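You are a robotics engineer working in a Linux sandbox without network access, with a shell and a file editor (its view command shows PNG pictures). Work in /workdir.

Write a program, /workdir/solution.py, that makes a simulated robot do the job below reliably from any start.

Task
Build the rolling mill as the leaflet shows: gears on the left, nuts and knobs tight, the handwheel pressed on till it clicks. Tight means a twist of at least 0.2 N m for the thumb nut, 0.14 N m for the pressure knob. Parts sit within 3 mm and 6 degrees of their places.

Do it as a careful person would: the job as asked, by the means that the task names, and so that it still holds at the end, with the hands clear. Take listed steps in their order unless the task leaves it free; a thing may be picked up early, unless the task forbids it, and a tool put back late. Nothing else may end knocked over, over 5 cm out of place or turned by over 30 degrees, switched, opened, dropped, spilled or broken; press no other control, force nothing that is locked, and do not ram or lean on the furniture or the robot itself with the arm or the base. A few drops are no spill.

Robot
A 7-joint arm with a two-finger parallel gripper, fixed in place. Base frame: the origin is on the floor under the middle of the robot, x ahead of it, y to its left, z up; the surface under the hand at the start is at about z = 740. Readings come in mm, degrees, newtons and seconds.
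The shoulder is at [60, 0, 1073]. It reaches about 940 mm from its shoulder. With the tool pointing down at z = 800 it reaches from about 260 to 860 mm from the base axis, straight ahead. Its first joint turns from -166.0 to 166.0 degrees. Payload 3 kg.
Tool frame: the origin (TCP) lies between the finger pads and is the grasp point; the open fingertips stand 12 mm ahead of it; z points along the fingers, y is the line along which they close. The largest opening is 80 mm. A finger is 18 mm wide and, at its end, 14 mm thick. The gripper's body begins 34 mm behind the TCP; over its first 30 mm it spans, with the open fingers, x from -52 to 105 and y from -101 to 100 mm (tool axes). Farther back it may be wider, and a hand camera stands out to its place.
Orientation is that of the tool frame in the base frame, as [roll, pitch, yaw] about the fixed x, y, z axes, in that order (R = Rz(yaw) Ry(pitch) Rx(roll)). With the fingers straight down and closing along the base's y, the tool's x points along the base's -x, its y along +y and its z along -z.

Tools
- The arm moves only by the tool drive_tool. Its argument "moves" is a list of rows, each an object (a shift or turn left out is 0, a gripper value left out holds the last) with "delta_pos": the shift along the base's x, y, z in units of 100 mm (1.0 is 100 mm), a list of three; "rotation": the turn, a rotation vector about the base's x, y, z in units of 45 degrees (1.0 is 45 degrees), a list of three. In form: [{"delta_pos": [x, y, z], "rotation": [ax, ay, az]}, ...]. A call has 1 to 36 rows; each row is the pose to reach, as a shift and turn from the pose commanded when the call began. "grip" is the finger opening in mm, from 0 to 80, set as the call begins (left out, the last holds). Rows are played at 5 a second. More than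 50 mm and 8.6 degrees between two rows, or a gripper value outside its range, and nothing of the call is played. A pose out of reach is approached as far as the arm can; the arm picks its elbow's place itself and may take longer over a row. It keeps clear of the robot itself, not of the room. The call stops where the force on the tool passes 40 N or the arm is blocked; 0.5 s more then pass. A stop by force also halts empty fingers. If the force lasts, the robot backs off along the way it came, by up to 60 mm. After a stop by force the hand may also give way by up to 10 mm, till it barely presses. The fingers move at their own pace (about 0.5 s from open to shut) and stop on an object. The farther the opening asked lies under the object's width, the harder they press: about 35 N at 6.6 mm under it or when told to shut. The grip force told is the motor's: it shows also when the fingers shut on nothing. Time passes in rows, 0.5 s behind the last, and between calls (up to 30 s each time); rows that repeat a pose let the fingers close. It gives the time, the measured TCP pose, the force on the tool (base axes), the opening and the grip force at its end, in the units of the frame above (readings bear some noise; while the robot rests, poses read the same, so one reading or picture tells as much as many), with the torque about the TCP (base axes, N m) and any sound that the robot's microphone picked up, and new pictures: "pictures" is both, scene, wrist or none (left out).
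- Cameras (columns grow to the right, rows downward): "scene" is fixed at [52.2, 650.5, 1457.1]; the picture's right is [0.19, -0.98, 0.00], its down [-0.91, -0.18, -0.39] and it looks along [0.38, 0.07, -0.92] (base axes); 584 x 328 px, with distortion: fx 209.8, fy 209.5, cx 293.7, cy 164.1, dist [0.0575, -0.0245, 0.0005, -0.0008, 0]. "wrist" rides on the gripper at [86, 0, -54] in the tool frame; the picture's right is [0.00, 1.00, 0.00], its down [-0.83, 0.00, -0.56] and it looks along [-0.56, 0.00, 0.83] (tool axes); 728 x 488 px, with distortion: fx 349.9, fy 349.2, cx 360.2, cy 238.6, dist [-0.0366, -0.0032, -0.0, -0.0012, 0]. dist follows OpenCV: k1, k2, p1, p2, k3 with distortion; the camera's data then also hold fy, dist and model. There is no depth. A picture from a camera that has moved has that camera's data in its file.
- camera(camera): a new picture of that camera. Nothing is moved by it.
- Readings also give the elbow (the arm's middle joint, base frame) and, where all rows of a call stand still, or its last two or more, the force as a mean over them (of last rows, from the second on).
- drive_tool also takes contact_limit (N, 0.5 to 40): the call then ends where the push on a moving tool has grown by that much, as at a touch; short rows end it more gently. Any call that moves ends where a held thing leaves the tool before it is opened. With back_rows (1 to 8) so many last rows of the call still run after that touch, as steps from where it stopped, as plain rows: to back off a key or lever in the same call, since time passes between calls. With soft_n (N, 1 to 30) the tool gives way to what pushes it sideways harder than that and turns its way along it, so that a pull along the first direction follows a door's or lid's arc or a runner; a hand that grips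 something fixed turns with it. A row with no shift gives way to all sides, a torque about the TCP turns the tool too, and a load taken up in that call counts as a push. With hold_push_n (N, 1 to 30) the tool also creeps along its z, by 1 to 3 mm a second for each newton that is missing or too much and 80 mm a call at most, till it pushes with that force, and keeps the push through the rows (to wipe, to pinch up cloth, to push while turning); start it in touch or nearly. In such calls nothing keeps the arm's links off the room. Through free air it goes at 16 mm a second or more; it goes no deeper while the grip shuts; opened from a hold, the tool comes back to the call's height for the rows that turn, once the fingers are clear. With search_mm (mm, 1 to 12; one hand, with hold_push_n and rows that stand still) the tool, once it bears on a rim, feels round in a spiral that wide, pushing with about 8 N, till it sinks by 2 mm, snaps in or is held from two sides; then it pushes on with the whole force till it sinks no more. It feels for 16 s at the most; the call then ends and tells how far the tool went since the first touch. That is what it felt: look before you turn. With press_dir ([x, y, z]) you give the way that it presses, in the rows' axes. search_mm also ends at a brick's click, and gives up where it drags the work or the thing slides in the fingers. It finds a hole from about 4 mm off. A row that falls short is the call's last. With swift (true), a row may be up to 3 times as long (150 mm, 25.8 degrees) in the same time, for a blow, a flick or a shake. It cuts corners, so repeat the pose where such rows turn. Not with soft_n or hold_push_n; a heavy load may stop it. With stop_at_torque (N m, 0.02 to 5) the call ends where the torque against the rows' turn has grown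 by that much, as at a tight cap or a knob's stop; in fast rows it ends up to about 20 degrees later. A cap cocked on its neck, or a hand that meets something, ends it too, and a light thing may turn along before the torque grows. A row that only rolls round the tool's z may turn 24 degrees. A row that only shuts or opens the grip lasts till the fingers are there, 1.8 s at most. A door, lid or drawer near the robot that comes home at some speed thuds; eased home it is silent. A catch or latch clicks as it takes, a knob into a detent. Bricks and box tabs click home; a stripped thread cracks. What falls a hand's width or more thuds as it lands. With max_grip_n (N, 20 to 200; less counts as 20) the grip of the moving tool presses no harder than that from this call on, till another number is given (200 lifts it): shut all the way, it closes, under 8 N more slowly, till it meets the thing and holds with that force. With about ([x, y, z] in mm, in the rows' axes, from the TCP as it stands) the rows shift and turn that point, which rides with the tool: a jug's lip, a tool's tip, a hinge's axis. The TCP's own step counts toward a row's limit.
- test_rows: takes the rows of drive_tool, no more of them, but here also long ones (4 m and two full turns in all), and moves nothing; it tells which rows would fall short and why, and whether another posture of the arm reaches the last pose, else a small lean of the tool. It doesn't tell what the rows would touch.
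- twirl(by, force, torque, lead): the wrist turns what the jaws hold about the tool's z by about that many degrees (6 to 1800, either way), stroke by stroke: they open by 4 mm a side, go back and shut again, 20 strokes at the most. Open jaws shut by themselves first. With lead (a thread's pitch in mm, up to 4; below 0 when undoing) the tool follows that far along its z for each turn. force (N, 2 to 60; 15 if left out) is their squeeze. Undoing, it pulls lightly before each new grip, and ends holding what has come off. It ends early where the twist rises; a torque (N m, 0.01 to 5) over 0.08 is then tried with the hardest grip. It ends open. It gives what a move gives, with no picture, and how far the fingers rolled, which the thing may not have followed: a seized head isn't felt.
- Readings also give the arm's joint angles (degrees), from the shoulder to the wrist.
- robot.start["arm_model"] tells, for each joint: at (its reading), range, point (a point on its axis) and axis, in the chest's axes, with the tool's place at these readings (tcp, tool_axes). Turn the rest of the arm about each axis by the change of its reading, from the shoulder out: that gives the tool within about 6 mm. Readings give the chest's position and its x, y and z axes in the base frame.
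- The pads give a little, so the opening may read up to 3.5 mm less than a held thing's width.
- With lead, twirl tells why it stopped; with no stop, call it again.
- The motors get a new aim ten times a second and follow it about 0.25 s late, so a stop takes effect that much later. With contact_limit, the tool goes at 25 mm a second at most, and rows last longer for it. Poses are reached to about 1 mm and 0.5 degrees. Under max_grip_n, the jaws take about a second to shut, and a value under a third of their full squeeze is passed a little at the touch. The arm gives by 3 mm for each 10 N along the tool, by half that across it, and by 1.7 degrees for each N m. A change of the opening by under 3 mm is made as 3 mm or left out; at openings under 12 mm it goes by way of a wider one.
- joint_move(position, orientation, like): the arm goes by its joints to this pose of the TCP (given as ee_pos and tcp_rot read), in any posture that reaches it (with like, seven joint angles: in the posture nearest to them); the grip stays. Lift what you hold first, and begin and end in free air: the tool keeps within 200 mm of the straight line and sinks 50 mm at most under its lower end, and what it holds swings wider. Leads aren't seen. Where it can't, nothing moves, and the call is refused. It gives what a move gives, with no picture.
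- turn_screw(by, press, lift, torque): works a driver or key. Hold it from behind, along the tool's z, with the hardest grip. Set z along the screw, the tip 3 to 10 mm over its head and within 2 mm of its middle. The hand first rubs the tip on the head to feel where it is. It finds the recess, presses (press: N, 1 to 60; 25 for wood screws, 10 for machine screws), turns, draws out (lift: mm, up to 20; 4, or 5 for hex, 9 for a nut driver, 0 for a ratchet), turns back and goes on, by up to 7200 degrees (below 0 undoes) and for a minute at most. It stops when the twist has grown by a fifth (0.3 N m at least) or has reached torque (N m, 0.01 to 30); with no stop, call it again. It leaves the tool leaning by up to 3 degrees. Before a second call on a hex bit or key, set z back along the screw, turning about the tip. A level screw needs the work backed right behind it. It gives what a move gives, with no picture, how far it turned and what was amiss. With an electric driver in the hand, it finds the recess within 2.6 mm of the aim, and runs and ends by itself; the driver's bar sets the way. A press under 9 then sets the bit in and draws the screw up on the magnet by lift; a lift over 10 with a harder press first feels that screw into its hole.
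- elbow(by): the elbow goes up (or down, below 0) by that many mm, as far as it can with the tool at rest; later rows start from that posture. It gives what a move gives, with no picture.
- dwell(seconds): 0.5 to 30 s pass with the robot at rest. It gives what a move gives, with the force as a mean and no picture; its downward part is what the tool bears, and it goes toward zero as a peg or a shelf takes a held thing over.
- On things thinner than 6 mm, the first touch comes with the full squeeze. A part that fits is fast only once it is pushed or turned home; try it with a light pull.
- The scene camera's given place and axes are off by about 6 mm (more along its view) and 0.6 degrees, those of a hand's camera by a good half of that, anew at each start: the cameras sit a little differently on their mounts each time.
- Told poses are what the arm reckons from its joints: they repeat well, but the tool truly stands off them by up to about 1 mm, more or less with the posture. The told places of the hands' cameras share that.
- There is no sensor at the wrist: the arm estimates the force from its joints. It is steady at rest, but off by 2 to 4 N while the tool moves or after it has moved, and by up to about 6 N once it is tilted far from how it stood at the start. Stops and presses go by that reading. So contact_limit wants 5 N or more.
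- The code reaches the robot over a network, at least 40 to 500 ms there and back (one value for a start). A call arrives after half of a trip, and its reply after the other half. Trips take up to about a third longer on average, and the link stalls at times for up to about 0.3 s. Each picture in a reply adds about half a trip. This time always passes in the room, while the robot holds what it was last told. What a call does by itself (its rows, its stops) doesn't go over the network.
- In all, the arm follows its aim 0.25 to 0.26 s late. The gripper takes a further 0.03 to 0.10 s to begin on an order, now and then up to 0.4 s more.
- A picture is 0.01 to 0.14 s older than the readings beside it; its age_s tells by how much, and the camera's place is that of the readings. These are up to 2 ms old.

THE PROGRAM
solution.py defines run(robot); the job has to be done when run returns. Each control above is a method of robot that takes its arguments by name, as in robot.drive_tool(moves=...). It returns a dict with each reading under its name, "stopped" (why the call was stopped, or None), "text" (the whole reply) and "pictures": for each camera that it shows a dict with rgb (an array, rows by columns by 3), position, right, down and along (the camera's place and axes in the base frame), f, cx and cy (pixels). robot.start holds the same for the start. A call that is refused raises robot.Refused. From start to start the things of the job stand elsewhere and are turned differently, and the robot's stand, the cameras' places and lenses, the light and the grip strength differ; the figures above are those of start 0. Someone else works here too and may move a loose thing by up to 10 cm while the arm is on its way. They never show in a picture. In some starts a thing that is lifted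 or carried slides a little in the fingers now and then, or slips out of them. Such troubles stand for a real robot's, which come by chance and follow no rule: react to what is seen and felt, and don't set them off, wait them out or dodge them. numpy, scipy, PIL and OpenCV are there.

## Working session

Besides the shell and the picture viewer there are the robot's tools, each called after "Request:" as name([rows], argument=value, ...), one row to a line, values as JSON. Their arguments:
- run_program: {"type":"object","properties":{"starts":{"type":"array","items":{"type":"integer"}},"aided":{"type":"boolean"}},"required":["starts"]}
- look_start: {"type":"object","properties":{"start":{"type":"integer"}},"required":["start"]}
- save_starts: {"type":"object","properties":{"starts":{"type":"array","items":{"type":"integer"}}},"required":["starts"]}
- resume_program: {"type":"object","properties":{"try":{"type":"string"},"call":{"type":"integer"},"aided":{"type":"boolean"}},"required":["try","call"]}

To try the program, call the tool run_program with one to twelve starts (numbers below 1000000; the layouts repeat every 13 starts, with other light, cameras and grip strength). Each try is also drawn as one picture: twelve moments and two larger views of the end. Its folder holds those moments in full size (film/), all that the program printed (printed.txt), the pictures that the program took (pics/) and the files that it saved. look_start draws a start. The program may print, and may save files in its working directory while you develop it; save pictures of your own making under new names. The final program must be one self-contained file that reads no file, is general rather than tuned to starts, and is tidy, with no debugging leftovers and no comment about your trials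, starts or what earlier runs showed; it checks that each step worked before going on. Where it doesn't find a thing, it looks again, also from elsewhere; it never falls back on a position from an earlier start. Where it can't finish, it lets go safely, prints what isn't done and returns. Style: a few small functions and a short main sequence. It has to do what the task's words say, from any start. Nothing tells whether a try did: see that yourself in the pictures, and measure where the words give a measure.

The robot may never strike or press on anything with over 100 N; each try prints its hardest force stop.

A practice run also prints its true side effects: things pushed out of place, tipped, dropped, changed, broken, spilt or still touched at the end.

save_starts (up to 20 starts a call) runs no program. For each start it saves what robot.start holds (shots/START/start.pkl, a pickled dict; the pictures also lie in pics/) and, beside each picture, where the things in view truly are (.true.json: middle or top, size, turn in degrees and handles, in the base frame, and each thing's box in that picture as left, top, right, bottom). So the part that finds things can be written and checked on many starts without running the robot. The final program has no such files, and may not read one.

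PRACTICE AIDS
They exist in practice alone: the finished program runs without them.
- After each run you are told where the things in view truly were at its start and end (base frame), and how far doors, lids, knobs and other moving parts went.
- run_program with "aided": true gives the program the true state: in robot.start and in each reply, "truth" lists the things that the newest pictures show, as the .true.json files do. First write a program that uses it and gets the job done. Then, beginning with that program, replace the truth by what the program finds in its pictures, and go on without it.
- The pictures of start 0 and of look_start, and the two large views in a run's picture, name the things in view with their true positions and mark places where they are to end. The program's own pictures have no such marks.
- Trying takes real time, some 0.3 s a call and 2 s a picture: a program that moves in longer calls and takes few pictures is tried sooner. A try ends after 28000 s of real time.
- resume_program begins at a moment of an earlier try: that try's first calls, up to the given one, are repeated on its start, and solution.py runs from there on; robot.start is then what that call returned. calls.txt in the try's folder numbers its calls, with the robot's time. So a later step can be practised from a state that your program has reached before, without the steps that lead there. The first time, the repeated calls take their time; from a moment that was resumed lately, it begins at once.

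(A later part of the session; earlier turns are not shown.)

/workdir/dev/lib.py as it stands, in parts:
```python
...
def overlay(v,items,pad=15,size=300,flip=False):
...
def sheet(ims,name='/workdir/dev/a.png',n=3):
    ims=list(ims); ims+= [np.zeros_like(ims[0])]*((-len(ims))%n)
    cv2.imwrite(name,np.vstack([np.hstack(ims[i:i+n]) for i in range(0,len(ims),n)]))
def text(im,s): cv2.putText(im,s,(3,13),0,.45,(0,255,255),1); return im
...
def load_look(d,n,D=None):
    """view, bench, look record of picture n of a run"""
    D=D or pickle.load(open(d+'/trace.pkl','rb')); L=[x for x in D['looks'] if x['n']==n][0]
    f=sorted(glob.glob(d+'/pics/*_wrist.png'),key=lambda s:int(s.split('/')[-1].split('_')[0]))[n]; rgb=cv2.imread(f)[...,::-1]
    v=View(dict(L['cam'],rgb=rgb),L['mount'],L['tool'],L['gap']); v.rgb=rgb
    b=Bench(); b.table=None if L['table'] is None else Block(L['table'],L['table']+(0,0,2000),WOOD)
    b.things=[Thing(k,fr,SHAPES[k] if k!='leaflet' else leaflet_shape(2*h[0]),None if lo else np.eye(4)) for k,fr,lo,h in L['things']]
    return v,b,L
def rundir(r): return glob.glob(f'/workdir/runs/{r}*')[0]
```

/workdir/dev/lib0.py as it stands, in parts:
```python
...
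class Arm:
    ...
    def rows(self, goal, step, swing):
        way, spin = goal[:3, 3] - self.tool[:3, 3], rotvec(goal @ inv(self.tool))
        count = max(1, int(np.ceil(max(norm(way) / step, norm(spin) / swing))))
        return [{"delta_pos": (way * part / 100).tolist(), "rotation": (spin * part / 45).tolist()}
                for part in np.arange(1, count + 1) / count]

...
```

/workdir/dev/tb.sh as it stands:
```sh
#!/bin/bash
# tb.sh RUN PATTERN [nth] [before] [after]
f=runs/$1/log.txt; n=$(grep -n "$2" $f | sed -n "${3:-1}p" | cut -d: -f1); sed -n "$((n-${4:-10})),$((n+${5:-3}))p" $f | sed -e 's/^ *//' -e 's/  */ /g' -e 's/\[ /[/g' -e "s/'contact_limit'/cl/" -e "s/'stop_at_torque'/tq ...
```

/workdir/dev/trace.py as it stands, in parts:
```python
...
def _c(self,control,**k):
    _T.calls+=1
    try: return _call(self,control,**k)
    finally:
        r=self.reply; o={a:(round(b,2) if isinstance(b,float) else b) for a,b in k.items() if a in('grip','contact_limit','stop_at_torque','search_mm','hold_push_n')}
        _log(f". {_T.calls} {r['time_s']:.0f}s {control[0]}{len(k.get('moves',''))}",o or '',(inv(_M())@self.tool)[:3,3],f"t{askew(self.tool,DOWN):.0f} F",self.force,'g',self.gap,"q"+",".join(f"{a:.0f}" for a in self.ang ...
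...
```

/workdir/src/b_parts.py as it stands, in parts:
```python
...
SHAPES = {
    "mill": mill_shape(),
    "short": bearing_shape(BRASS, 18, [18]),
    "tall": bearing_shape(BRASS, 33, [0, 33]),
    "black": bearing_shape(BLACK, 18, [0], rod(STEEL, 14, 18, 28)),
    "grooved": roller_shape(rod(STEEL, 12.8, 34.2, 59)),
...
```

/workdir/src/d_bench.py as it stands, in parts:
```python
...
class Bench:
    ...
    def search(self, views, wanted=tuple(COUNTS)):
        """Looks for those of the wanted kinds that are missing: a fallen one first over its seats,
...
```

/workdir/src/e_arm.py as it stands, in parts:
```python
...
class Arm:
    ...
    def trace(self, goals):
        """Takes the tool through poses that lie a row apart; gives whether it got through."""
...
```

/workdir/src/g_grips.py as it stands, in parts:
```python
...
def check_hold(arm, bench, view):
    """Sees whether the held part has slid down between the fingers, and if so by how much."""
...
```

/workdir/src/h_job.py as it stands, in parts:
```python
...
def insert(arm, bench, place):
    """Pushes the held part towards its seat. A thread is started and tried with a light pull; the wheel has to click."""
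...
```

View /workdir/dev/b.png

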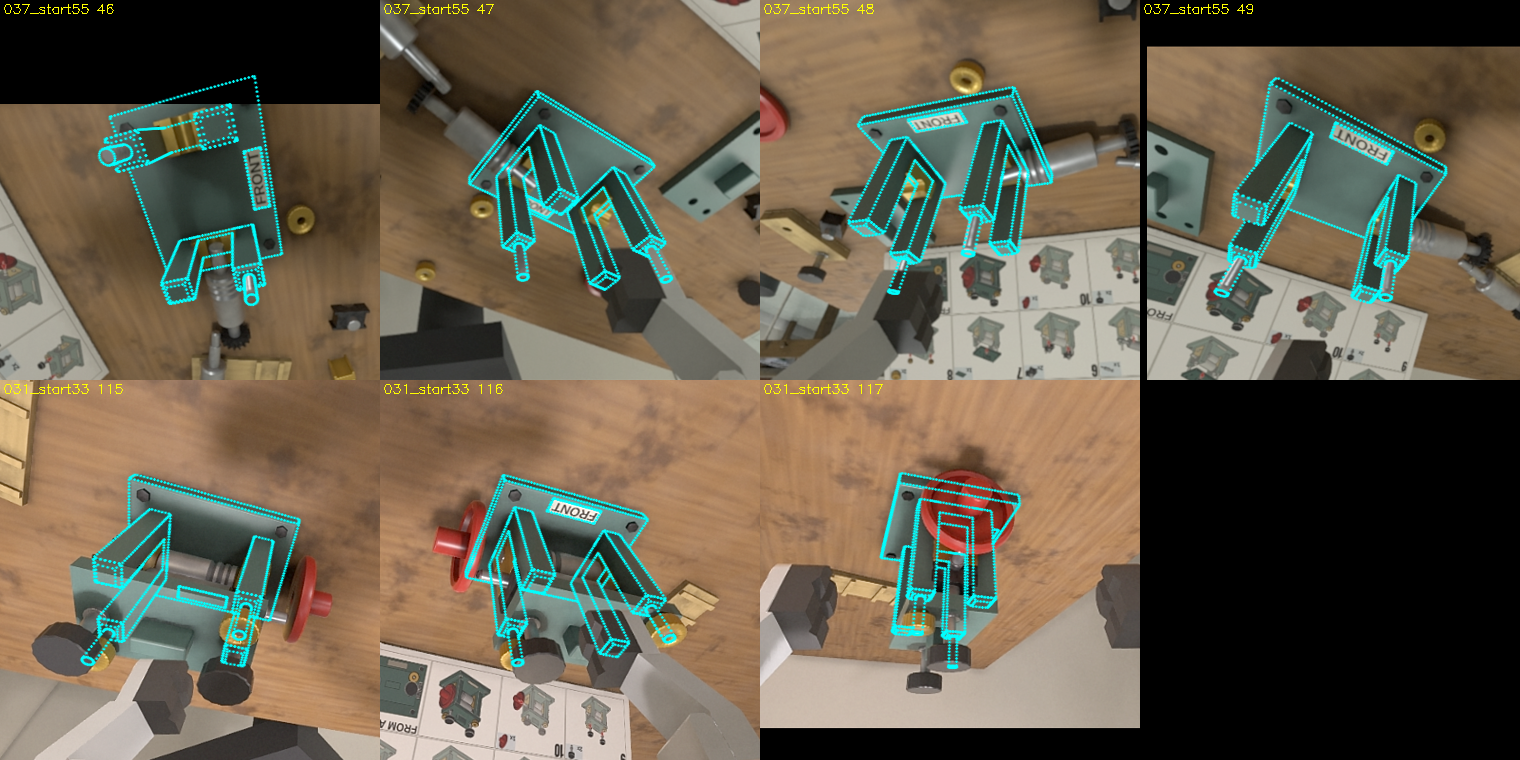

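```bash
cd /workdir; export OMP_NUM_THREADS=1; cat > dev/k1.py <<'EOF'
# k1.py RUN.. : held knobs at check_hold, with what came of it
exec(open('dev/lib.py').read())
import re
ims=[]
for r in sys.argv[1:]:
    d=rundir(r); s=open(d+'/log.txt').read(); D=pickle.load(open(d+'/trace.pkl','rb'))
    for m in re.finditer(r'pic (\d+)\n *> check_hold.*?\n(.*?)([<!] (insert|set_down)[^\n]*)',s,re.S):
        n=int(m[1]); L=[x for x in D['looks'] if x['n']==n][0]
        if L['held'][0]!='knob': continue
        v,b,L=load_look(d,n,D); bad='!' in m[3] or 'search' in m[2]
        print(r,n,'search' in m[2],re.findall(r'enter left.*?\]',m[2]),m[3][:70])
        if bad: ims.append(text(overlay(v,[(SHAPES['knob'],L['tool']@L['held'][1])],25,380,True),f'{r[-2:]} {n} {m[4]}'))
sheet(ims,n=4)
EOF
python3 dev/k1.py 041_start70 041_start62 041_start64 041_start66 041_start71
```

```text
041_start70 82 True ['enter left [-2.2  2.  10.1]'] ! insert the pressure knob did not go into its place
041_start70 83 True ['enter left [-0.4 -0.6 -4.7]'] < set_down  cpu0.3
041_start62 118 False ['enter left [-0.  -0.4  3.6]'] < set_down  cpu0.3
041_start62 131 False ['enter left [0.2 0.1 5. ]'] < set_down  cpu0.5
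041_start62 135 True ['enter left [ 0.7  0.4 12.1]'] ! insert the pressure knob did not go into its place
041_start62 136 False ['enter left [-0.2 -0.3  5.3]'] < set_down  cpu0.6
041_start62 140 True ['enter left [0.7 0.4 9.2]'] < insert left [0.5 0.5 8.1] cpu0.5
041_start62 158 False ['enter left [-0.1 -0.4  5.9]'] < set_down  cpu0.4
041_start62 162 True ['enter left [0.8 0.1 9.8]'] < insert left [0.1 0.6 8.8] cpu0.5
041_start64 112 False ['enter left [0.3 0.2 4.3]'] < set_down  cpu0.5
041_start64 116 True [] ! insert the pressure knob did not find its way into the mill's base
041_start64 117 False ['enter left [0.7 0.1 5.8]'] < set_down  cpu0.6
041_start64 121 True [] ! insert the pressure knob did not find its way into the mill's base
041_start64 122 True ['enter left [-0.3 -0.  -0.1]'] < set_down  cpu0.6
041_start64 126 True ['enter left [0.2 0.4 9.7]'] < insert left [ 0.4 -0.   8.7] cpu0.5
041_start64 132 False ['enter left [-0.2 -0.2  4.9]'] < set_down  cpu0.3
041_start64 136 True ['enter left [ 0.3 -0.1 10.1]'] < insert left [ 0.2 -0.2  8.9] cpu0.5
041_start66 76 False ['enter left [-0.3 -0.4  4.8]'] < set_down  cpu0.3
041_start66 80 True ['enter left [ 0.   0.6 10. ]'] < insert left [0.4 0.5 9.3] cpu0.5
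041_start66 86 False ['enter left [-0.6  0.   5.2]'] < set_down  cpu0.4
041_start66 90 True ['enter left [0.5 0.2 9.1]'] < insert left [0.3 0.5 8.5] cpu0.6
041_start71 98 False ['enter left [0.4 0.3 5.4]'] < set_down  cpu0.4
041_start71 102 True ['enter left [1.  0.4 9.8]'] < insert left [0.7 0.6 8.5] cpu0.5
041_start71 108 False ['enter left [ 0.3 -0.2  5.4]'] < set_down  cpu0.5
041_start71 112 True [] ! insert the pressure knob did not find its way into the mill's base
041_start71 121 True ['enter left [ 2.  -0.3  9.6]'] < insert left [0.6 0.8 8.5] cpu0.5
```

View /workdir/dev/a.png

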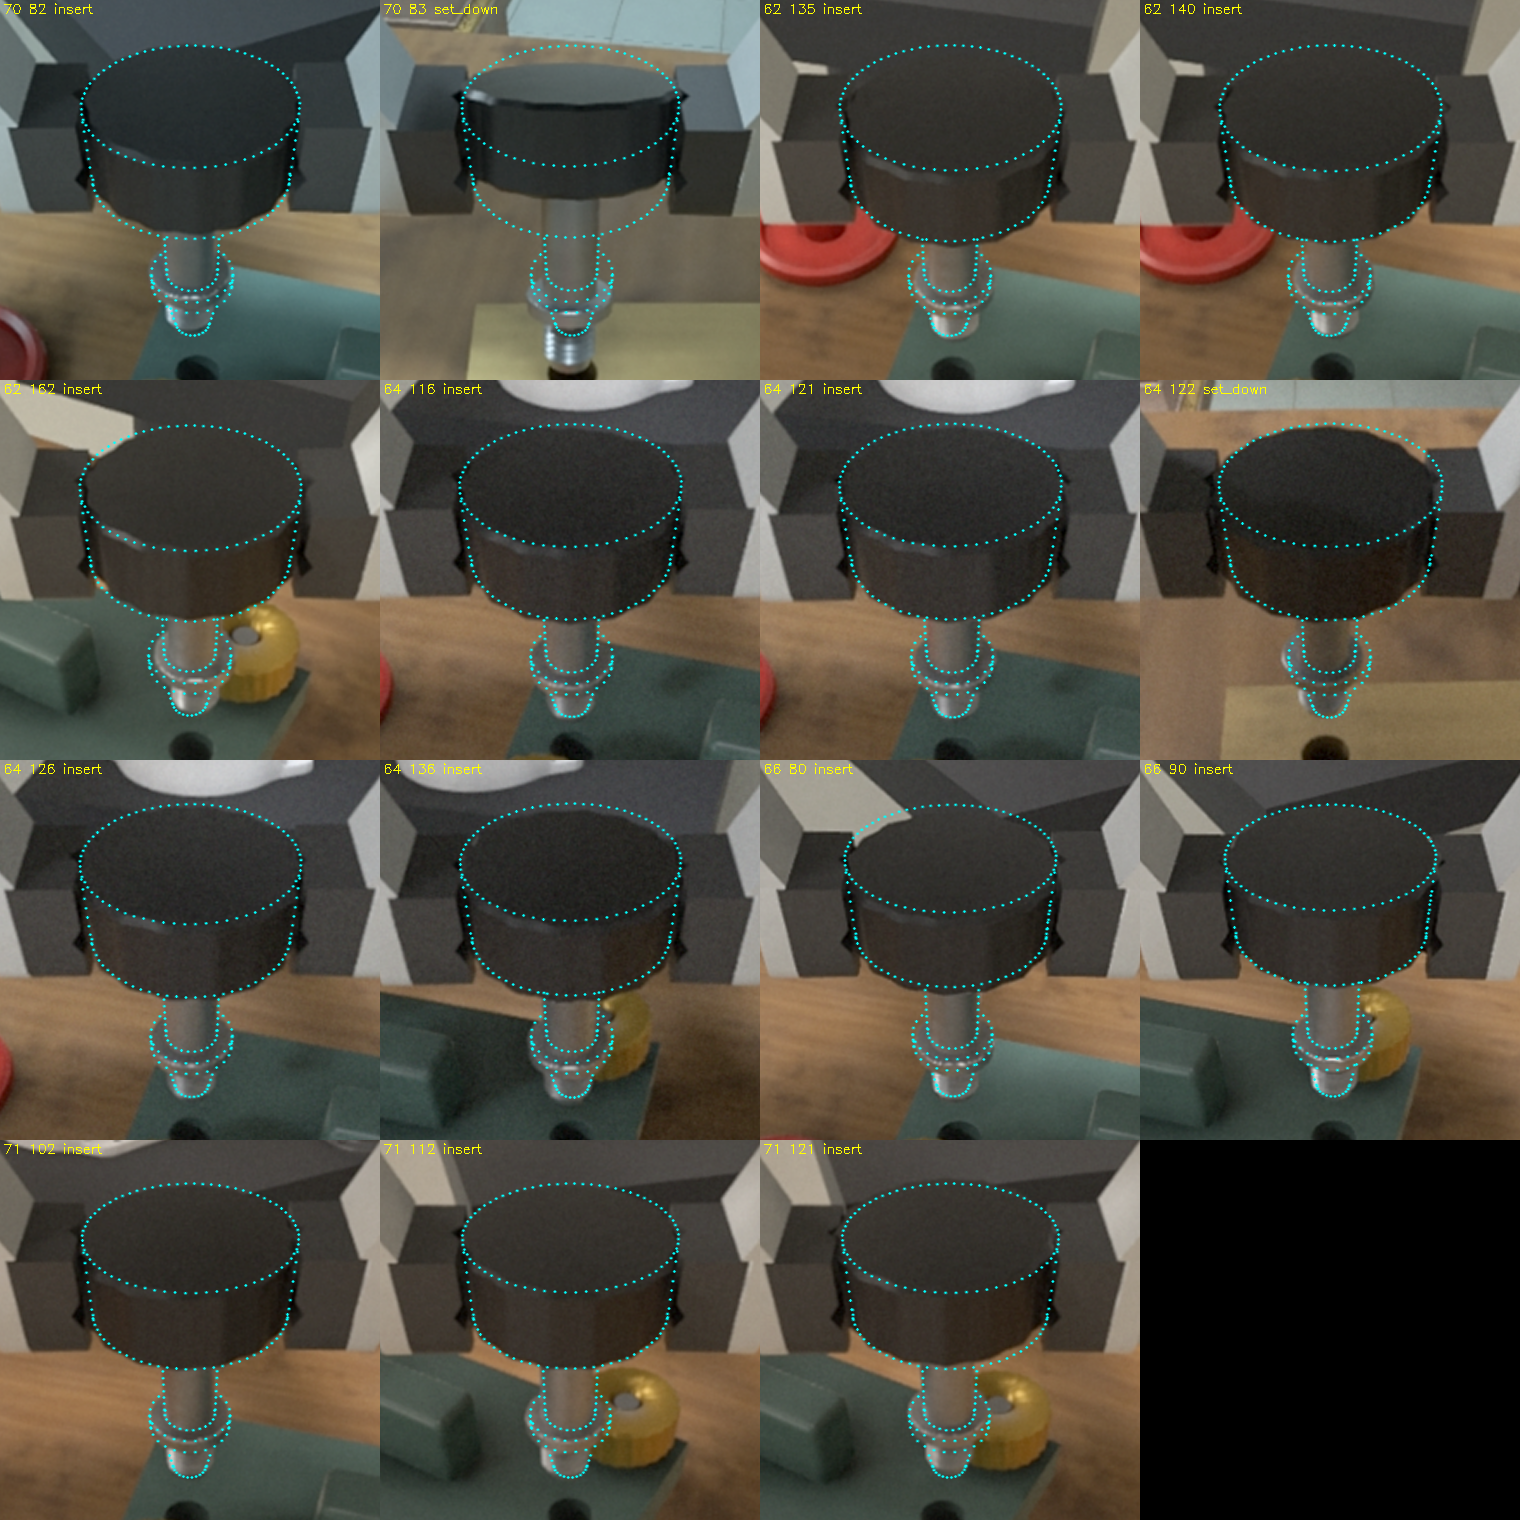

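```bash
cd /workdir; export OMP_NUM_THREADS=1; cat > dev/k2.py <<'EOF'
import re,glob,sys,numpy as np
np.set_printoptions(precision=1,suppress=True,sign=' ')
kind=sys.argv[1]
for f in sorted(sum([glob.glob(f'runs/{r}*/log.txt') for r in sys.argv[2:]],[])):
    s=open(f).read()
    for part in re.split(r'\n> mount ',s)[1:]:
        if not part.startswith(kind) or '> insert' not in part: continue
        ins=part[part.index('> insert'):]; ins=re.split(r'[<!] insert',ins)[0]+re.search(r'[<!] insert.*',ins)[0]
        h=re.search(r'check_hold tcp in part \[(.*?)\].*?(err\[.*?\])? ?(tilt.*?)? ?p[-0-9.]+ e.*refit (\[.*?\])',ins)
        if not h: continue
        z=float(h[1].split()[2]); rows=re.findall(r'\. \d+ (\d+)s d\d+ (\{.*?\})? ?\[(.*?)\] t\d+ F \[(.*?)\].*?q[-0-9,]+ *(.*)',ins[h.end():])
        P=[np.array(r[2].split(),float) for r in rows]; i=next((i for i,r in enumerate(rows) if 'search' in r[1]),None)
        j=(i-1 if i else next(k for k,r in enumerate(rows) if 'contact' in r[1])); top={'knob':156.5,'nut':117.5}[kind]
        print(f[5:8],f[14:17].strip('/'),'touch',P[j][:2],f'{P[j][2]-z-top:.1f}','' if i is None else f"srch {int(rows[i][0])-int(rows[i-1][0])}s {P[i]-P[j]} {'SANK' if 'sank' in rows[i][4] else rows[i][4][:20]}",h[2] or '',h[4],'FAIL' if '! insert' in ins else '')
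EOF
python3 dev/k2.py knob 032 041 | tr -s ' '
```

```text
032 40 touch [ 47.8 0.5] 9.9 srch 5s [ 0. 0. 0.] SANK err[-1.2 0.4 -0.4] [-0.2 0.3] 
032 40 touch [-47. 1.2] 10.0 srch 5s [ 0. 0. 0.] SANK err[-0.6 0.7 0.4] [0.2 0.4] 
032 41 touch [ 47.3 0.4] 13.0 srch 16s [ 1.9 -8.7 -6.2] SANK err[-0.1 1.5 0.5] [-0. 0.2] 
032 41 touch [-47.7 0.6] 13.0 srch 18s [-0.5 1.8 -4.6] err[-0.7 1.7 0.3] [-0.1 0.3] 
032 42 touch [ 47. 0.4] 9.5 srch 5s [ 0.1 -0.1 0. ] SANK err[ 0.7 -0. -0.2] [-0.5 0.1] 
032 42 touch [-47.6 0.7] 10.0 srch 4s [ 0. 0. 0.] SANK err[-0.2 -0.5 0.7] [-0.3 0.4] 
032 43 touch [46.9 -0. ] 9.8 srch 4s [ 0. 0. 0.] SANK err[-0.1 0.5 0.6] [0. 0.2] 
032 43 touch [-47.5 0.1] 9.8 srch 4s [ 0. -0.2 0. ] SANK err[0.4 0.3 0.4] [0.3 0.4] 
032 44 touch [47.1 -0.7] 13.0 srch 6s [-0.5 1.9 -2.9] SANK err[-0.2 1.3 0. ] [-0.4 0.3] 
032 44 touch [-48. 0.9] 10.1 srch 5s [ 0.1 -0.1 0. ] SANK err[-0.3 1.2 0.2] [-0.7 0.5] 
032 45 touch [ 47.4 0.5] 12.8 srch 10s [-0.2 2.2 -3.9] SANK err[0.3 1.1 0.4] [-0.2 0.1] 
032 45 touch [-47.4 1.4] 9.8 srch 4s [ 0. 0. 0.] SANK err[-0.5 0.8 0.1] [-0. 0.5] 
032 47 touch [47.1 -0.2] 9.6 srch 5s [ 0.1 -0.1 0. ] SANK err[-0.3 0.8 0.3] [0.1 0.2] 
032 47 touch [-47.7 1.2] 9.5 srch 4s [ 0. 0. 0.] SANK err[-0.6 0.8 0.6] [0.5 0.2] 
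032 48 touch [47.4 -0.6] 12.9 srch 9s [-1.3 2. -3.2] SANK err[-0.5 0.4 0.3] [-0.3 0.2] 
032 48 touch [-47.4 0.3] 13.0 srch 6s [-1.4 1.2 -3.2] SANK err[-0.1 1. -0.1] [-0.1 0.5] 
032 50 touch [ 47.4 0.4] 12.7 srch 6s [-1.5 0.8 -3.4] SANK err[-0.3 0.5 -0.5] [-0.3 0.1] 
032 50 touch [-47.7 0.3] 12.8 srch 9s [-1.3 1. -2.7] SANK err[-1.3 0.4 0.7] [-0.1 0.3] 
041 202 touch [ 46.5 0.2] 12.5 srch 11s [-0.5 1.8 -3. ] SANK [-0.5 0.2] 
041 202 touch [-47.3 0.2] 12.8 srch 10s [-1.6 2.2 -3.5] SANK [-0.4 0.5] 
041 62 touch [ 46.9 0.8] 12.1 srch 5s [ 0. 0. 0.] SANK [-0.3 0.2] FAIL
041 62 touch [ 46.9 0.7] 9.3 srch 5s [ 0. 0. -0.1] SANK [-0.2 0.3] 
041 62 touch [-48. 0.7] 9.8 srch 4s [ 0. -0.1 0. ] SANK [-0.6 0.1] 
041 63 touch [ 47.4 0.3] 12.7 srch 9s [-0.9 -0.4 -2.4] SANK [-0.4 0.1] 
041 63 touch [-48.3 -0. ] 9.5 srch 4s [ 0.1 0. 0. ] SANK [-0.1 0.2] 
041 64 touch [47.1 -0.4] 9.9 srch 16s [ 0. -0.1 -0.2] [-0. 0.2] FAIL
041 64 touch [46.9 -0.3] 9.7 srch 16s [-0.1 0.1 0. ] [-0.1 0.3] FAIL
041 64 touch [47.1 -0.1] 9.7 srch 4s [ 0. -0.1 0. ] SANK [0. 0.3] 
041 64 touch [-47.5 0.4] 10.1 srch 5s [ 0. -0.1 0. ] SANK [-0.2 0.5] 
041 65 touch [47. -0.2] 10.0 srch 4s [ 0. -0.1 0. ] SANK [-0.1 0.2] 
041 65 touch [-47.2 -0.1] 10.0 srch 4s [ 0. 0. 0.] SANK [-0.6 0.5] 
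041 66 touch [ 46.7 0.1] 10.0 srch 4s [ 0.1 0. 0. ] SANK [-0.1 -0.1] 
041 66 touch [-48. 1.1] 9.1 srch 3s [ 0.1 -0.1 0. ] SANK [ 0. -0.1] 
041 67 touch [48. -0.6] 8.3 srch 5s [ 0. 0. 0.] SANK [0.3 0.3] 
041 67 touch [-46.9 0.9] 8.8 srch 3s [ 0.1 -0.1 0. ] SANK [0.2 0.5] 
041 68 touch [ 47.4 0.7] 13.0 srch 16s [-1.2 1. -3.6] SANK [-0.1 0.3] 
041 68 touch [-48. 0.7] 9.7 srch 4s [ 0. 0. 0.] SANK [-0.2 0.3] 
041 69 touch [47.2 -0.1] 9.6 srch 5s [ 0. 0. 0.] SANK [-0.1 -0.1] 
041 69 touch [-47.7 -0.5] 10.3 srch 4s [ 0. 0. 0.] SANK [-0.2 -0.2] 
041 70 touch [ 47.2 0.2] 13.0 srch 17s [-1.1 -2.7 -2.9] [-0.3 0.3] FAIL
041 71 touch [ 47. 0.4] 9.8 srch 6s [ 0. 0. 0.] SANK [-0.1 0.3] 
041 71 touch [-47.5 0.6] 10.0 srch 18s [ 0.1 -0.1 -0.1] [-0.6 0.6] FAIL
041 71 touch [-47.6 0.6] 11.8 srch 10s [-0.6 1.1 -2.2] SANK [-0.3 0.6] 
```

```bash
cd /workdir; export OMP_NUM_THREADS=1; python3 dev/k2.py nut 032 041 | tr -s ' ' | cut -c1-90 | awk '{print}' | grep 'srch\|FAIL'; python3 dev/k2.py nut 032 041 | grep -v srch | sed 's/.*\] \([0-9.]*\) .*/\1/' | cut -c1-5 | tr '\n' ' '; python3 - <<'EOF'
import re,glob,numpy as np
from collections import Counter
n=Counter()
for f in sorted(glob.glob('/workdir/runs/032*/log.txt')+glob.glob('/workdir/runs/041*/log.txt')):
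    for part in re.split(r'\n> mount ',open(f).read())[1:]:
        k=part.split()[0]; L=part.split('\n'); n[k]+=part.count('> insert')
        for i,l in enumerate(L):
            if 'search' in l and k not in('knob','nut'):
                P=[np.array(re.search(r'\[(.*?)\] t',x)[1].split(),float) for x in (next(x for x in L[i-1::-1] if ' F ' in x),l)]
                print(f[14:25],k,P[0],(P[1]-P[0]).round(1),'sank' in l)
print(n)
EOF
dev/tb.sh 041_start66 'stays 9' 1 30 0 | cut -c1-120 | grep -v 'grip\|d2 \|d3 '; dev/tb.sh 041_start71 'stays 6' 1 60 0 | cut -c1-140 | grep 'tq\|>\|<'
```

```text
032 42 touch [-47.6 -26.1] 13.8 srch 3s [ 1.1 -1.1 -6.6] SANK err[ 0.6 -0.6 -1.7] [-0.4 0.
032 48 touch [ 47.8 26. ] 14.3 srch 3s [-1.2 0.4 -6. ] SANK err[-0.8 1.2 -0.2] [-0.5 0.2] 
041 202 touch [ 47.7 26.4] 14.2 srch 3s [-1.6 1. -6.3] SANK [-0.5 -0.1] 
041 202 touch [-47.2 -27.2] 14.2 srch 3s [-1.1 0.8 -6.1] SANK [-0.2 0. ] 
041 64 touch [-47.6 -24.8] 14.1 srch 4s [ 0.2 -1.8 -6.2] SANK [-0.4 0.3] 
041 66 touch [-47.3 -26.1] 12.2 srch 5s [ 0.1 -0.2 -4.3] SANK [0.1 0.5] 
041 69 touch [ 47.3 26.5] 14.3 srch 3s [ 0.6 -0.1 -6.5] SANK [-0.1 -0.2] 
041 69 touch [-47.3 -25.9] 16.4 srch 4s [ 0.4 -0.8 -6.3] SANK [-0.3 -0.3] 
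041 70 touch [ 47.4 27.7] 14.4 srch 3s [-1.2 0.5 -6.2] SANK [-0.5 -0. ] 
10.6 9.9 9.9 10.4 9.5 9.6 10.2 10.0 10.3 9.8 9.7 9.3 10.2 9.8 9.7 9.5 9.9 9.5 9.7 10.4 14.0 10.3 9.9 10.5 10.4 10.3 10.0 10.8 10.2 10.3 032_start40 short [ 47.8   0.3 117.8] [-0.8 -0.4 -2.1] True
032_start40 short [-47.7  -0.3 117.1] [ 0.5 -1.  -0.9] True
032_start40 tall [ 47.   -0.2 128.7] [ 0.4 -0.9 -3. ] True
032_start40 tall [-48.   0. 129.] [ 0.2  0.2 -2.3] True
032_start40 black [4.730e+01 1.000e-01 1.163e+02] [ 0.6 -1.  -2.7] True
032_start40 black [-4.770e+01 -1.000e-01  1.175e+02] [ 0.4 -0.9 -2.3] True
032_start41 short [ 47.6  -0.8 117. ] [ 0.1 -0.8 -1.9] True
032_start41 short [-4.720e+01  1.000e-01  1.169e+02] [ 0.7  0.2 -3.6] True
032_start41 tall [ 47.6   1.4 128.5] [ 0.8  0.5 -4. ] True
032_start41 tall [-47.3   0.9 131.1] [ 1.1 -0.1 -4.3] True
032_start41 black [ 47.5   0.  115.8] [-0.3 -0.3 -2.7] True
032_start41 black [-47.3   0.5 115.3] [ 1.   0.  -4.9] True
032_start42 short [ 47.4  -0.2 117.1] [ 0.5 -1.1 -1.2] True
032_start42 short [-4.680e+01 -1.000e-01  1.174e+02] [ 0.5 -0.3 -3. ] True
032_start42 tall [ 4.780e+01 -1.000e-01  1.317e+02] [ 0.6 -1.2 -3. ] True
032_start42 tall [-47.2  -0.  129.3] [ 0.4  0.1 -5.4] False
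032_start42 black [ 47.5  -0.4 120.8] [ 0.4 -0.7 -4.4] True
032_start42 black [-46.8  -0.5 117.5] [-0.3  0.1 -5.6] True
032_start43 short [ 46.9  -0.3 117.8] [ 1.2 -0.7 -2.6] True
032_start43 short [-47.5  -0.5 117.1] [ 0.5 -1.1 -1.3] True
032_start43 tall [ 47.1   0.5 129.3] [ 0.6 -0.9 -4.8] True
032_start43 tall [-47.5  -0.7 129.2] [ 1.2 -0.4 -4.3] True
032_start43 black [ 47.4  -1.8 124.1] [ 0.9 -1.2 -5.3] True
032_start43 black [-47.5  -0.2 117.2] [ 0.  -0.1 -5.2] True
032_start44 short [ 47.5  -0.3 118.6] [-1.2 -0.6 -3.5] True
032_start44 short [-47.7  -0.2 116.1] [-0.4  0.  -3.3] True
032_start44 tall [ 46.7   0.2 129.3] [ 0.4 -1.2 -1.2] True
032_start44 tall [-48.1  -0.5 129.4] [ 0.4 -0.1 -3.8] True
032_start44 black [ 46.7  -0.5 116.9] [ 0.4 -0.5 -2.9] True
032_start44 black [-4.780e+01 -1.000e-01  1.166e+02] [-0.5  0.2 -5.4] True
032_start45 short [4.670e+01 1.000e-01 1.161e+02] [ 0.3 -1.1 -1. ] True
032_start45 short [-4.800e+01  1.000e-01  1.172e+02] [ 0.8 -0.1 -2.8] True
032_start45 tall [ 46.8  -1.  127.6] [-0.5  0.1 -2. ] True
032_start45 tall [-48.3  -0.2 129.3] [ 0.1  0.4 -4.9] True
032_start45 black [ 47.9  -1.  117.9] [-1.1 -1.5 -3.7] True
032_start45 black [-48.2  -1.2 117.4] [ 0.8 -0.5 -3.7] True
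032_start47 short [ 47.1   1.2 116.8] [-0.7 -0.7 -2. ] True
032_start47 short [-47.3  -1.6 117.3] [-1.  -0.7 -5.3] False
032_start47 tall [ 47.5  -0.4 129.5] [-1.1 -1.  -5.9] True
032_start47 tall [-48.2  -0.9 130.4] [ 0.5 -1.5 -5.2] True
032_start47 black [ 47.7  -0.2 118.5] [-1.2 -0.9 -5.9] True
032_start47 black [-48.1  -1.5 114.9] [ 0.6 -0.8 -0.6] True
032_start48 short [ 47.5  -0.9 118. ] [-0.7 -1.6 -3.6] True
032_start48 short [-48.3  -0.8 116.8] [ 0.   0.1 -2.5] True
032_start48 tall [ 46.6   0.7 126.6] [ 0.3 -1.2 -3.8] True
032_start48 tall [-48.3  -0.8 128.2] [-0.4 -0.6 -7. ] False
032_start48 black [ 47.   -0.2 117.3] [ 0.  -1.1 -4.6] True
032_start48 black [-48.4  -0.4 116. ] [ 0.4 -0.6 -1. ] True
032_start49 short [ 47.5   0.3 117.5] [ 0.6 -1.2 -2.3] True
032_start49 short [-46.9   0.8 117. ] [ 0.7 -1.  -1. ] True
032_start49 tall [ 4.750e+01 -1.000e-01  1.283e+02] [ 0.2  0.8 -2.1] True
032_start49 tall [-4.680e+01 -1.000e-01  1.279e+02] [ 0.6  0.6 -3.7] True
032_start50 short [4.660e+01 1.000e-01 1.165e+02] [ 0.9 -1.1 -2. ] True
032_start50 short [-47.8  -0.2 117.2] [-0.4 -0.2 -2.2] True
032_start50 tall [ 47.4  -0.6 129.2] [-1.1 -0.9 -2.6] True
032_start50 tall [-47.9  -0.4 129.5] [-0.5 -0.1 -2.8] True
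032_start50 black [ 47.1   0.3 115.8] [-0.5 -0.1 -3.2] True
032_start50 black [-47.9  -0.  115.4] [ 0.7 -0.4 -2.7] True
041_start20 short [4.630e+01 1.000e-01 1.157e+02] [-0.3 -0.3 -2.6] True
041_start20 short [-48.1  -1.  116.6] [-0.5 -0.2 -3.3] True
041_start20 tall [ 46.7   0.3 128.5] [ 0.4 -1.  -2.4] True
041_start20 tall [-47.9   0.3 127.4] [ 0.4 -0.7 -2.4] True
041_start20 black [ 46.6  -0.6 119.1] [-0.5 -0.8 -4.4] True
041_start20 black [-4.820e+01 -1.000e-01  1.157e+02] [ 0.1 -1.2 -3.1] True
041_start62 short [ 47.1   0.3 115.7] [ 0.2 -0.6 -6.9] False
041_start62 short [-47.7  -0.2 123. ] [-0.1  0.  -4. ] True
041_start62 tall [ 48.    0.8 131.4] [-1.  -0.3 -3.5] True
041_start62 tall [-47.2  -0.4 127.8] [ 0.5 -1.  -2.4] True
041_start62 black [ 47.4   0.4 116.7] [ 0.2 -1.1 -2. ] True
041_start62 black [-47.4  -0.8 116.3] [ 0.7 -0.8 -3.4] True
041_start63 short [ 46.7  -0.  116. ] [ 0.8 -0.9 -3. ] True
041_start63 short [-47.8  -0.7 117.4] [ 0.6 -0.7 -6.7] False
041_start63 tall [ 47.3  -0.9 131.2] [ 0.6 -1.8 -5.1] True
041_start63 tall [-47.3  -1.4 129. ] [-0.5  0.  -2.9] True
041_start63 black [ 47.1   0.2 115.7] [ 0.5 -0.4 -5.8] True
041_start63 black [-47.7   0.8 115.6] [ 1.  -1.1 -1.1] True
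041_start64 short [ 47.3   0.3 115.6] [ 0.5 -1.2 -1.7] True
041_start64 short [-46.9   0.8 117. ] [ 0.2 -0.4 -5.1] True
041_start64 tall [ 47.7  -0.3 127.7] [-0.5 -1.2 -3.1] True
041_start64 tall [-4.720e+01  1.000e-01  1.273e+02] [ 0.1  0.5 -3.9] True
041_start64 black [ 47.2   0.4 115.7] [ 0.4 -0.7 -2.2] True
041_start64 black [-4.760e+01 -1.000e-01  1.155e+02] [ 0.9 -0.1 -3.1] True
041_start65 short [ 47.2   0.  115.9] [ 0.1 -1.  -2.6] True
041_start65 short [-47.9  -0.2 116.3] [ 0.2  0.3 -2.6] True
041_start65 tall [ 47.5  -0.4 130.3] [ 0.2 -2.2 -4.7] True
041_start65 tall [-47.5  -0.4 128.2] [ 0.8 -0.3 -3.1] True
041_start65 black [ 46.9  -0.5 116.2] [-0.3 -1.  -2.2] True
041_start65 black [-47.8  -0.4 116.6] [ 0.6 -0.7 -3.1] True
041_start66 short [ 47.4  -0.7 117.3] [ 0.3 -0.8 -3.1] True
041_start66 short [-47.5  -0.3 116.9] [ 0.8 -0.2 -3.6] True
041_start66 tall [ 47.1  -0.2 129.6] [ 0.8 -0.7 -7.3] True
041_start66 tall [-4.740e+01 -1.000e-01  1.301e+02] [ 0.4 -1.  -4.6] True
041_start66 black [ 47.2   0.5 119.5] [ 0.7 -0.9 -3.9] True
041_start66 black [-4.700e+01  1.000e-01  1.175e+02] [ 0.5 -1.3 -2.3] True
041_start67 short [ 47.2   0.7 117.7] [-0.2 -0.5 -2.6] True
041_start67 short [-47.6  -0.4 116.6] [ 1.   0.2 -3.7] True
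041_start67 tall [4.77e+01 1.00e-01 1.29e+02] [ 0.  -1.2 -5.8] True
041_start67 tall [-47.4  -0.  129.3] [ 0.   0.7 -3.5] True
041_start67 plain [ 0.9  0.2 89.4] [ 3.5  1.1 -6.3] True
041_start67 black [ 47.5   0.4 114.9] [ 0.7 -1.1 -1.7] True
041_start67 black [-4.710e+01  1.000e-01  1.155e+02] [-0.3 -0.3 -3.6] True
041_start68 short [ 47.   -0.  116.4] [ 0.4 -0.9 -2.5] True
041_start68 short [-47.8  -0.8 117.1] [ 0.1  0.7 -2.2] True
041_start68 tall [ 46.8   0.  132.2] [ 0.6 -1.4 -2.4] True
041_start68 tall [-48.    0.8 130.8] [ 1.2 -1.  -2.6] True
041_start68 black [ 47.1  -0.8 117. ] [ 0.3 -1.  -3.2] True
041_start68 black [-47.9   1.  116.8] [ 0.1  0.1 -3.5] True
041_start69 short [ 4.770e+01 -1.000e-01  1.187e+02] [ 0.2 -0.6 -0.7] True
041_start69 short [-47.1   0.6 116.9] [ 0.4 -0.7 -4.2] True
041_start69 tall [ 47.6   0.6 129.5] [ 0.5  0.  -4.3] True
041_start69 tall [-47.2  -0.8 128. ] [ 0.8 -0.7 -6.2] True
041_start69 black [ 47.4   0.2 127.9] [ 0.9 -2.3 -4.1] True
041_start69 black [-4.700e+01 -1.000e-01  1.198e+02] [ 0.7 -0.1 -3.4] True
041_start70 short [ 47.1   0.5 117.7] [ 0.  -0.1 -2.7] True
041_start70 short [-47.8  -0.3 116.4] [-0.5  0.  -3. ] True
041_start70 tall [ 47.    0.4 128.3] [-1.  -0.4 -6.4] False
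041_start70 tall [-4.770e+01 -1.000e-01  1.287e+02] [ 0.5 -1.2 -3.4] True
041_start70 black [ 46.8   0.5 114.8] [-0.6 -0.2 -1.9] True
041_start70 black [-4.770e+01 -1.000e-01  1.168e+02] [ 0.5 -0.6 -2.8] True
041_start71 short [ 47.3   0.4 116.4] [ 0.1 -1.  -1.2] True
041_start71 short [-48.3   0.2 117.6] [ 1.3 -0.7 -2.6] True
041_start71 tall [ 47.4  -0.9 128.2] [-0.9 -0.3 -6.2] True
041_start71 tall [-47.8   0.3 134.3] [ 0.4  0.  -7.9] False
041_start71 black [ 47.4  -1.3 117.7] [-0.2 -0.6 -9.1] True
041_start71 black [-4.720e+01  1.000e-01  1.173e+02] [ 0.1 -1.2 -0.9] True
Counter({'short': 46, 'nut': 44, 'knob': 44, 'tall': 43, 'black': 40, 'grooved': 22, 'bridge': 21, 'plain': 20, 'wheel': 19})
. 862 1750s d15 {tq: 0.25} [-48.5 -0.1 159.4] t0 F [1.7 3.4 -0.5] g 32.1 q64,35,3,94,-2,51,76 
. 863 1751s d6 {cl: 7.0} [-48.5 -0.1 159.4] t0 F [-0.4 -1.9 2.4] g 32.1 q64,35,3,94,-2,50,76 row 4: touch; the commanded
< insert left [0.3 0.5 8.5]
> tighten 
. 866 1757s d12 [-47.8 -0.1 159.5] t0 F [0. -1.8 -0.7] g 41.1 q29,46,47,92,-38,58,-156 
. 869 1761s d15 {tq: 0.25} [-47.6 0.1 154.4] t0 F [-1.4 -0.2 1.6] g 32.8 q32,45,42,92,-35,56,-133 row 3: the torque grew
. 873 1770s d17 {tq: 0.25} [-47.6 0.2 154.4] t0 F [1.7 0.1 -0.6] g 33.0 q31,46,44,92,-37,57,-145 row 12: the torque grew
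. 879 1780s d17 {tq: 0.25} [-47.6 -0.1 154.2] t0 F [-0.4 -0.6 0.4] g 32.8 q30,46,46,92,-38,58,-153 row 9: the torque gre
> feel_top 
. 886 1790s d11 {cl: 7.0} [-47.2 0.1 177.3] t0 F [-0.4 -0.5 2.2] g 12.8 q30,44,47,92,-36,60,-154 row 5: touch; the comma
. 887 1791s d9 {cl: 5.5} [-47.2 0.2 177.3] t0 F [-0.3 -0.9 1.2] g 12.8 q30,44,47,92,-36,60,-154 row 3: touch; the comman
< feel_top high 9.0
! tighten the pressure knob stays 9 mm above its seat
> check_hold 
< check_hold tcp in part [-0.1 0. -4.7] pivot 0.1 p0.57 e0.31 mill refit [-0.3 0.6] -0.2
< enter left [2. -0.3 9.6]
. 985 2034s d16 {tq: 0.25} [-48.5 0.1 160.3] t1 F [-1. -4. 0.4] g 32.5 q111,34,-36,104,27,50,75 
< insert left [0.6 0.8 8.5]
> tighten 
. 993 2049s d15 {tq: 0.25} [-46.8 1.1 153.1] t0 F [1.5 -1.6 0.8] g 32.9 q111,35,-37,104,27,50,76 
. 999 2061s d15 {tq: 0.25} [-48. 1. 154.3] t0 F [1.2 0.7 1.3] g 32.5 q94,30,-17,105,12,46,-28 row 9: the torque grew by the amount asked
. 1005 2074s d17 {tq: 0.25} [-48.2 -0.7 154.2] t0 F [-0.4 0.4 1.3] g 32.5 q78,29,0,106,0,46,-123 
. 1011 2083s d16 {tq: 0.25} [-48.3 -0.2 154. ] t0 F [-0.3 0.1 2.4] g 32.5 q80,29,-2,106,1,46,-106 row 5: the torque grew by the amount asked
. 1017 2094s d17 {tq: 0.25} [-47.6 0.6 154.5] t0 F [-0.7 0.2 1.5] g 32.5 q74,29,5,106,-3,46,-137 row 14: the torque grew by the amount asked
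. 1021 2101s d17 {tq: 0.25} [-47.5 0.3 154.7] t0 F [-1.1 -0.6 1.8] g 32.2 q71,29,8,106,-5,46,-150 row 9: the torque grew by the amount asked
> feel_top 
< feel_top high 6.0
```

```bash
cd /workdir; f() { sed -e 's/^ *//' -e 's/  */ /g' -e 's/\[ /[/g' -e "s/'stop_at_torque'/tq/" -e 's/the torque grew by the amount asked/TQ/' | cut -c1-120; }; n=$(grep -n 'stays 6' runs/041_start71/log.txt | head -1 | cut -d: -f1); tail -n +$n runs/041_start71/log.txt | grep 'torque\|feel_top high\|STEP' | f; echo; n=$(grep -n 'stays 9' runs/041_start66/log.txt | head -1 | cut -d: -f1); tail -n +$n runs/041_start66/log.txt | grep 'torque\|feel_top high\|STEP' | f; python3 - <<'EOF'
import re,glob
for f in sorted(glob.glob('/workdir/runs/032*/log.txt')+glob.glob('/workdir/runs/041*/log.txt')):
    out=[]
    for part in re.split(r'\n> mount ',open(f).read())[1:]:
        k=part.split()[0]
        if k in('nut','knob') and '> tighten' in part:
            t=part[part.index('> tighten'):]; L=[l for l in t.split('\n') if re.search(r' q[-0-9]',l)]; s=[]
            for a,b in zip(L,L[1:]):
                if 'stop_at_torque' in b:
                    q=[list(map(int,re.search(r' q([-0-9,]+)',x)[1].split(','))) for x in (a,b)]
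                    s.append((re.search(r'row (\d+)',b)[1] if 'torque grew' in b else '-'))
            h=re.search(r'feel_top high (\S+)',t); out.append(k[0]+':'+','.join(s)+'='+(h[1] if h else '?'))
    if out: print(f[14:17],f[23:26].strip('/'),'  '.join(out))
EOF
```

```text
. 1041 2136s d16 {tq: 0.25} [-47.1 0.8 154.1] t0 F [5.9 1.9 1.5] g 32.5 q105,32,-30,105,21,48,76 
. 1047 2148s d15 {tq: 0.25} [-47.1 1. 153.6] t0 F [4. 1.3 1.5] g 32.2 q105,33,-30,105,21,48,76 
. 1052 2160s d15 {tq: 0.25} [-46.7 1.1 153.4] t0 F [4.4 2.6 1.5] g 32.2 q104,32,-28,105,20,48,77 
. 1058 2171s d15 {tq: 0.25} [-48.5 1.4 153.9] t0 F [-1.3 1.4 1.8] g 32.5 q88,29,-10,106,7,46,-25 row 9: TQ
. 1064 2183s d17 {tq: 0.25} [-47.7 0.1 154.6] t0 F [0.1 1.5 0.6] g 32.5 q71,29,8,106,-5,46,-123 
. 1068 2193s d16 {tq: 0.25} [-47.4 0.8 153.7] t0 F [2.5 3.3 1.3] g 32.5 q104,32,-29,105,20,48,75 
. 1073 2204s d15 {tq: 0.25} [-48.5 0.4 154.1] t0 F [-0.4 1.4 2.2] g 32.5 q79,29,-1,105,0,46,-64 row 7: TQ
. 1079 2214s d17 {tq: 0.25} [-47.7 0.5 153.8] t0 F [1.6 -0.5 1.6] g 32.5 q64,30,16,105,-11,47,-152 row 7: TQ
. 1085 2222s d17 {tq: 0.25} [-47.5 0.3 154.2] t0 F [1.1 0.5 2.4] g 32.5 q60,30,20,106,-14,46,-172 row 2: TQ
< feel_top high 0.9 cpu0.1
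> mount wheel [65. 0. 77.] STEP 13 at call 1094

. 896 1811s d16 {tq: 0.25} [-47.3 0.8 153.8] t0 F [1.2 3.1 0.5] g 33.0 q63,36,4,94,-3,50,75 
. 901 1820s d15 {tq: 0.25} [-47.7 -0.2 154.4] t0 F [-1.6 -0.3 1.5] g 33.0 q32,45,44,92,-36,57,-134 row 3: TQ
. 907 1831s d17 {tq: 0.25} [-47.5 -0.1 153.8] t0 F [1.1 -1.3 -1. ] g 32.6 q32,45,43,92,-35,57,-130 
. 913 1842s d16 {tq: 0.25} [-47.7 0.6 154.6] t0 F [-0.1 -2.3 0.1] g 32.8 q63,36,4,94,-4,50,74 
. 919 1854s d15 {tq: 0.25} [-47.5 0.4 154.1] t0 F [-2.3 -0.9 2.1] g 32.6 q63,36,4,94,-4,50,76 
. 924 1865s d15 {tq: 0.25} [-47.7 0.6 153.5] t0 F [-0.3 -1.8 0.2] g 32.6 q62,36,5,94,-4,50,75 
. 929 1874s d15 {tq: 0.25} [-48.1 -0.3 154.5] t0 F [0.6 -0.9 0.1] g 32.6 q34,44,40,92,-32,56,-108 row 4: TQ
. 935 1886s d17 {tq: 0.25} [-47.9 0.6 153.8] t0 F [0.2 -2.1 0.5] g 32.3 q32,45,43,92,-35,57,-129 
. 941 1898s d16 {tq: 0.25} [-47.2 1.1 153.4] t0 F [1.6 -0.9 0. ] g 32.6 q59,36,8,94,-6,51,55 row 15: TQ
. 947 1912s d17 {tq: 0.25} [-47.9 -0.4 154.3] t0 F [0.3 -0.6 -0.3] g 32.6 q33,44,41,93,-33,56,-116 
. 953 1923s d16 {tq: 0.25} [-48.3 -0.1 154.3] t0 F [2.4 3.4 1.8] g 32.3 q63,36,5,94,-4,50,75 
. 959 1934s d15 {tq: 0.25} [-46.4 0.7 153.9] t0 F [2.5 -2.4 1. ] g 32.3 q39,41,34,93,-27,54,-76 row 6: TQ
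. 964 1941s d17 {tq: 0.25} [-47.6 0.2 154.5] t0 F [0.4 -0.6 1.6] g 32.3 q28,48,49,92,-40,59,-163 row 3: TQ
. 968 1946s d17 {tq: 0.25} [-47.7 0.4 154.8] t0 F [1.5 0.2 0.3] g 32.3 q27,49,50,91,-42,60,-173 row 2: TQ
< feel_top high 1.0 cpu0.1
> mount wheel [65. 0. 77.] STEP 13 at call 978
032 40 n:-,-,-,-,-,-,-,10,3,8=-0.5  n:-,-,5,-,-,-,-,-,4,-,14,2,6=1.4  k:3,-,-,-,-,-,7,9,-,-,-,7,2,2=0.9  k:-,10,3,-,-,-,7,11,-,3,-,-,3,-,-,4=1.0
032 41 n:-,-,-,-,-,-,-,13,2,-,3,3,8=0.9  n:-,-,-,-,-,-,-,11,9,3=1.1  k:-,-,-,-,-,-,-,-,11,5,3=0.9  k:-,-,-,-,-,-,-,10,2,3=0.9
032 42 n:-,-,-,-,-,-,-,10,9,-,2,4,4=0.1  n:-,-,-,-,-,-,-,12,5,2=0.5  k:-,-,3,-,5,3,-,-,-,10,-,-,12,3,3=0.1  k:-,-,-,-,-,-,-,11,3,2=0.6
032 43 n:-,-,-,-,-,-,-,10,10,4=0.8  n:-,-,-,-,-,-,-,13,2,6=0.8  k:-,-,-,-,-,-,-,11,4,2=1.0  k:-,12,-,-,-,-,-,-,10,2,3=1.1
032 44 n:-,-,-,-,14,-,-,-,11,2,2=1.3  n:-,-,-,-,-,-,-,13,2,9=1.0  k:-,3,-,3,-,3,-,3,-,6,-,12,-,-,-,-=2.0  k:-,-,-,-,-,-,-,-,3,-,3,3,3=1.3
032 45 n:-,-,-,-,-,-,-,12,3,9=0.5  n:-,-,-,-,-,-,-,13,3,6=0.5  k:-,5,-,-,13,-,-,-,9,-,8,-,3,-,6,3=0.7  k:-,-,-,-,-,6,10,-,-,3,-,11,5,3=1.3
032 47 n:-,-,-,3,-,-,-,-,-,10,2,4=0.6  n:-,-,-,-,-,-,-,15,-,2,6,6=1.0  k:-,10,-,-,-,3,12,-,-,-,-,6,5,2=1.2  k:-,-,-,-,-,15,-,-,8,3,3=1.1
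032 48 n:-,-,-,-,-,-,-,4,16,6=1.3  n:-,-,-,-,-,-,-,6,-,2,2,-,2,-,5,3=0.4  k:-,-,-,-,7,-,-,3,13,-,-,15,4,2=1.2  k:-,-,-,-,-,-,-,5,4,3=1.1
032 50 n:-,-,-,-,-,-,-,11,5,3=1.0  n:-,-,-,-,-,-,-,14,3,6=0.7  k:-,-,-,-,-,-,11,-,12,4,2=0.6  k:-,3,3,-,-,-,9,-,-,-,-,7,2,5=1.3
041 202 n:-,-,-,-,-,-,-,10,4,7=0.9  n:-,-,-,-,-,-,-,-,6,3,5=0.8  k:-,-,-,-,-,-,-,10,4,2=1.3  k:-,-,-,-,-,-,-,8,5,3=1.3
041 62 n:-,-,-,-,-,-,-,12,7,3=1.4  n:-,-,-,-,-,-,-,9,7,-,2,3,3=0.5  k:-,-,-,-,-,-,-,8,3,2=0.7  k:-,-,-,-,-,-,-,9,3,3=1.3
041 63 n:-,-,-,-,-,-,-,13,9,3=0.1  n:-,-,-,-,-,-,-,13,2,8=0.2  k:-,-,-,-,-,-,-,10,6,2=-0.4  k:-,-,4,3,-,-,-,-,-,-,3,3,3=1.0
041 64 n:-,-,16,-,-,-,-,-,5,3,4=1.0  n:-,-,-,-,-,-,-,7,3,5=1.2  k:-,-,-,-,-,-,-,3,6,2=1.2  k:-,4,-,-,-,-,5,5,-,-,-,8,3,2=1.2
041 65 n:-,-,-,-,-,-,-,11,2,3=0.5  n:-,-,-,-,-,-,-,12,-,2,5,4=0.5  k:-,-,-,-,-,-,-,9,6,3=1.2  k:-,-,-,-,-,-,-,9,2,3=0.8
041 66 n:-,-,-,9,-,8,-,-,-,-,4,8,11=1.8  n:4,-,3,-,-,-,-,-,-,-,15,3,-,-,2,2=1.7  k:-,3,-,8,9,-,-,-,-,2,-,4,13,-,-,11=0.9  k:3,12,9=9.0  k:-,3,-,-,-,-,4,-,15,-,-,6,3,2=1.0
041 67 n:-,-,-,-,-,-,6,-,-,4,-,2,3,13=1.1  n:-,-,-,-,-,-,-,11,3,-,7,-,2,-,3,8=1.0  k:-,-,-,-,-,-,-,12,3,3=1.0  k:-,-,-,-,13,-,-,-,8,6,2=0.8
041 68 n:-,-,-,-,-,-,-,13,8,2=1.0  n:-,-,-,-,-,-,13,-,10,-,2,7,-,3,3,6=0.1  k:-,-,-,-,-,-,-,9,3,5=0.7  k:-,-,-,-,-,-,6,-,-,11,12,3=0.9
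041 69 n:-,-,-,-,-,-,-,-,3,6,6=1.4  n:-,-,-,-,-,-,-,14,2,7=1.2  k:-,-,-,-,-,-,-,10,5,2=1.0  k:-,-,-,-,-,-,11,-,13,3,3=0.8
041 70 n:-,-,-,-,-,-,-,13,2,10=0.2  n:-,-,-,-,-,-,-,13,2,5=-0.1
041 71 n:-,-,-,-,7,-,-,-,15,2,-,-,2,2,2=0.4  n:-,-,4,-,-,15,-,-,-,15,-,5,2,2=0.2  k:-,-,4,-,-,4,5,-,3,-,-,5,-,4,-,3=2.0  k:-,9,-,5,14,9=6.0  k:-,-,-,9,-,-,7,7,2=0.9
```

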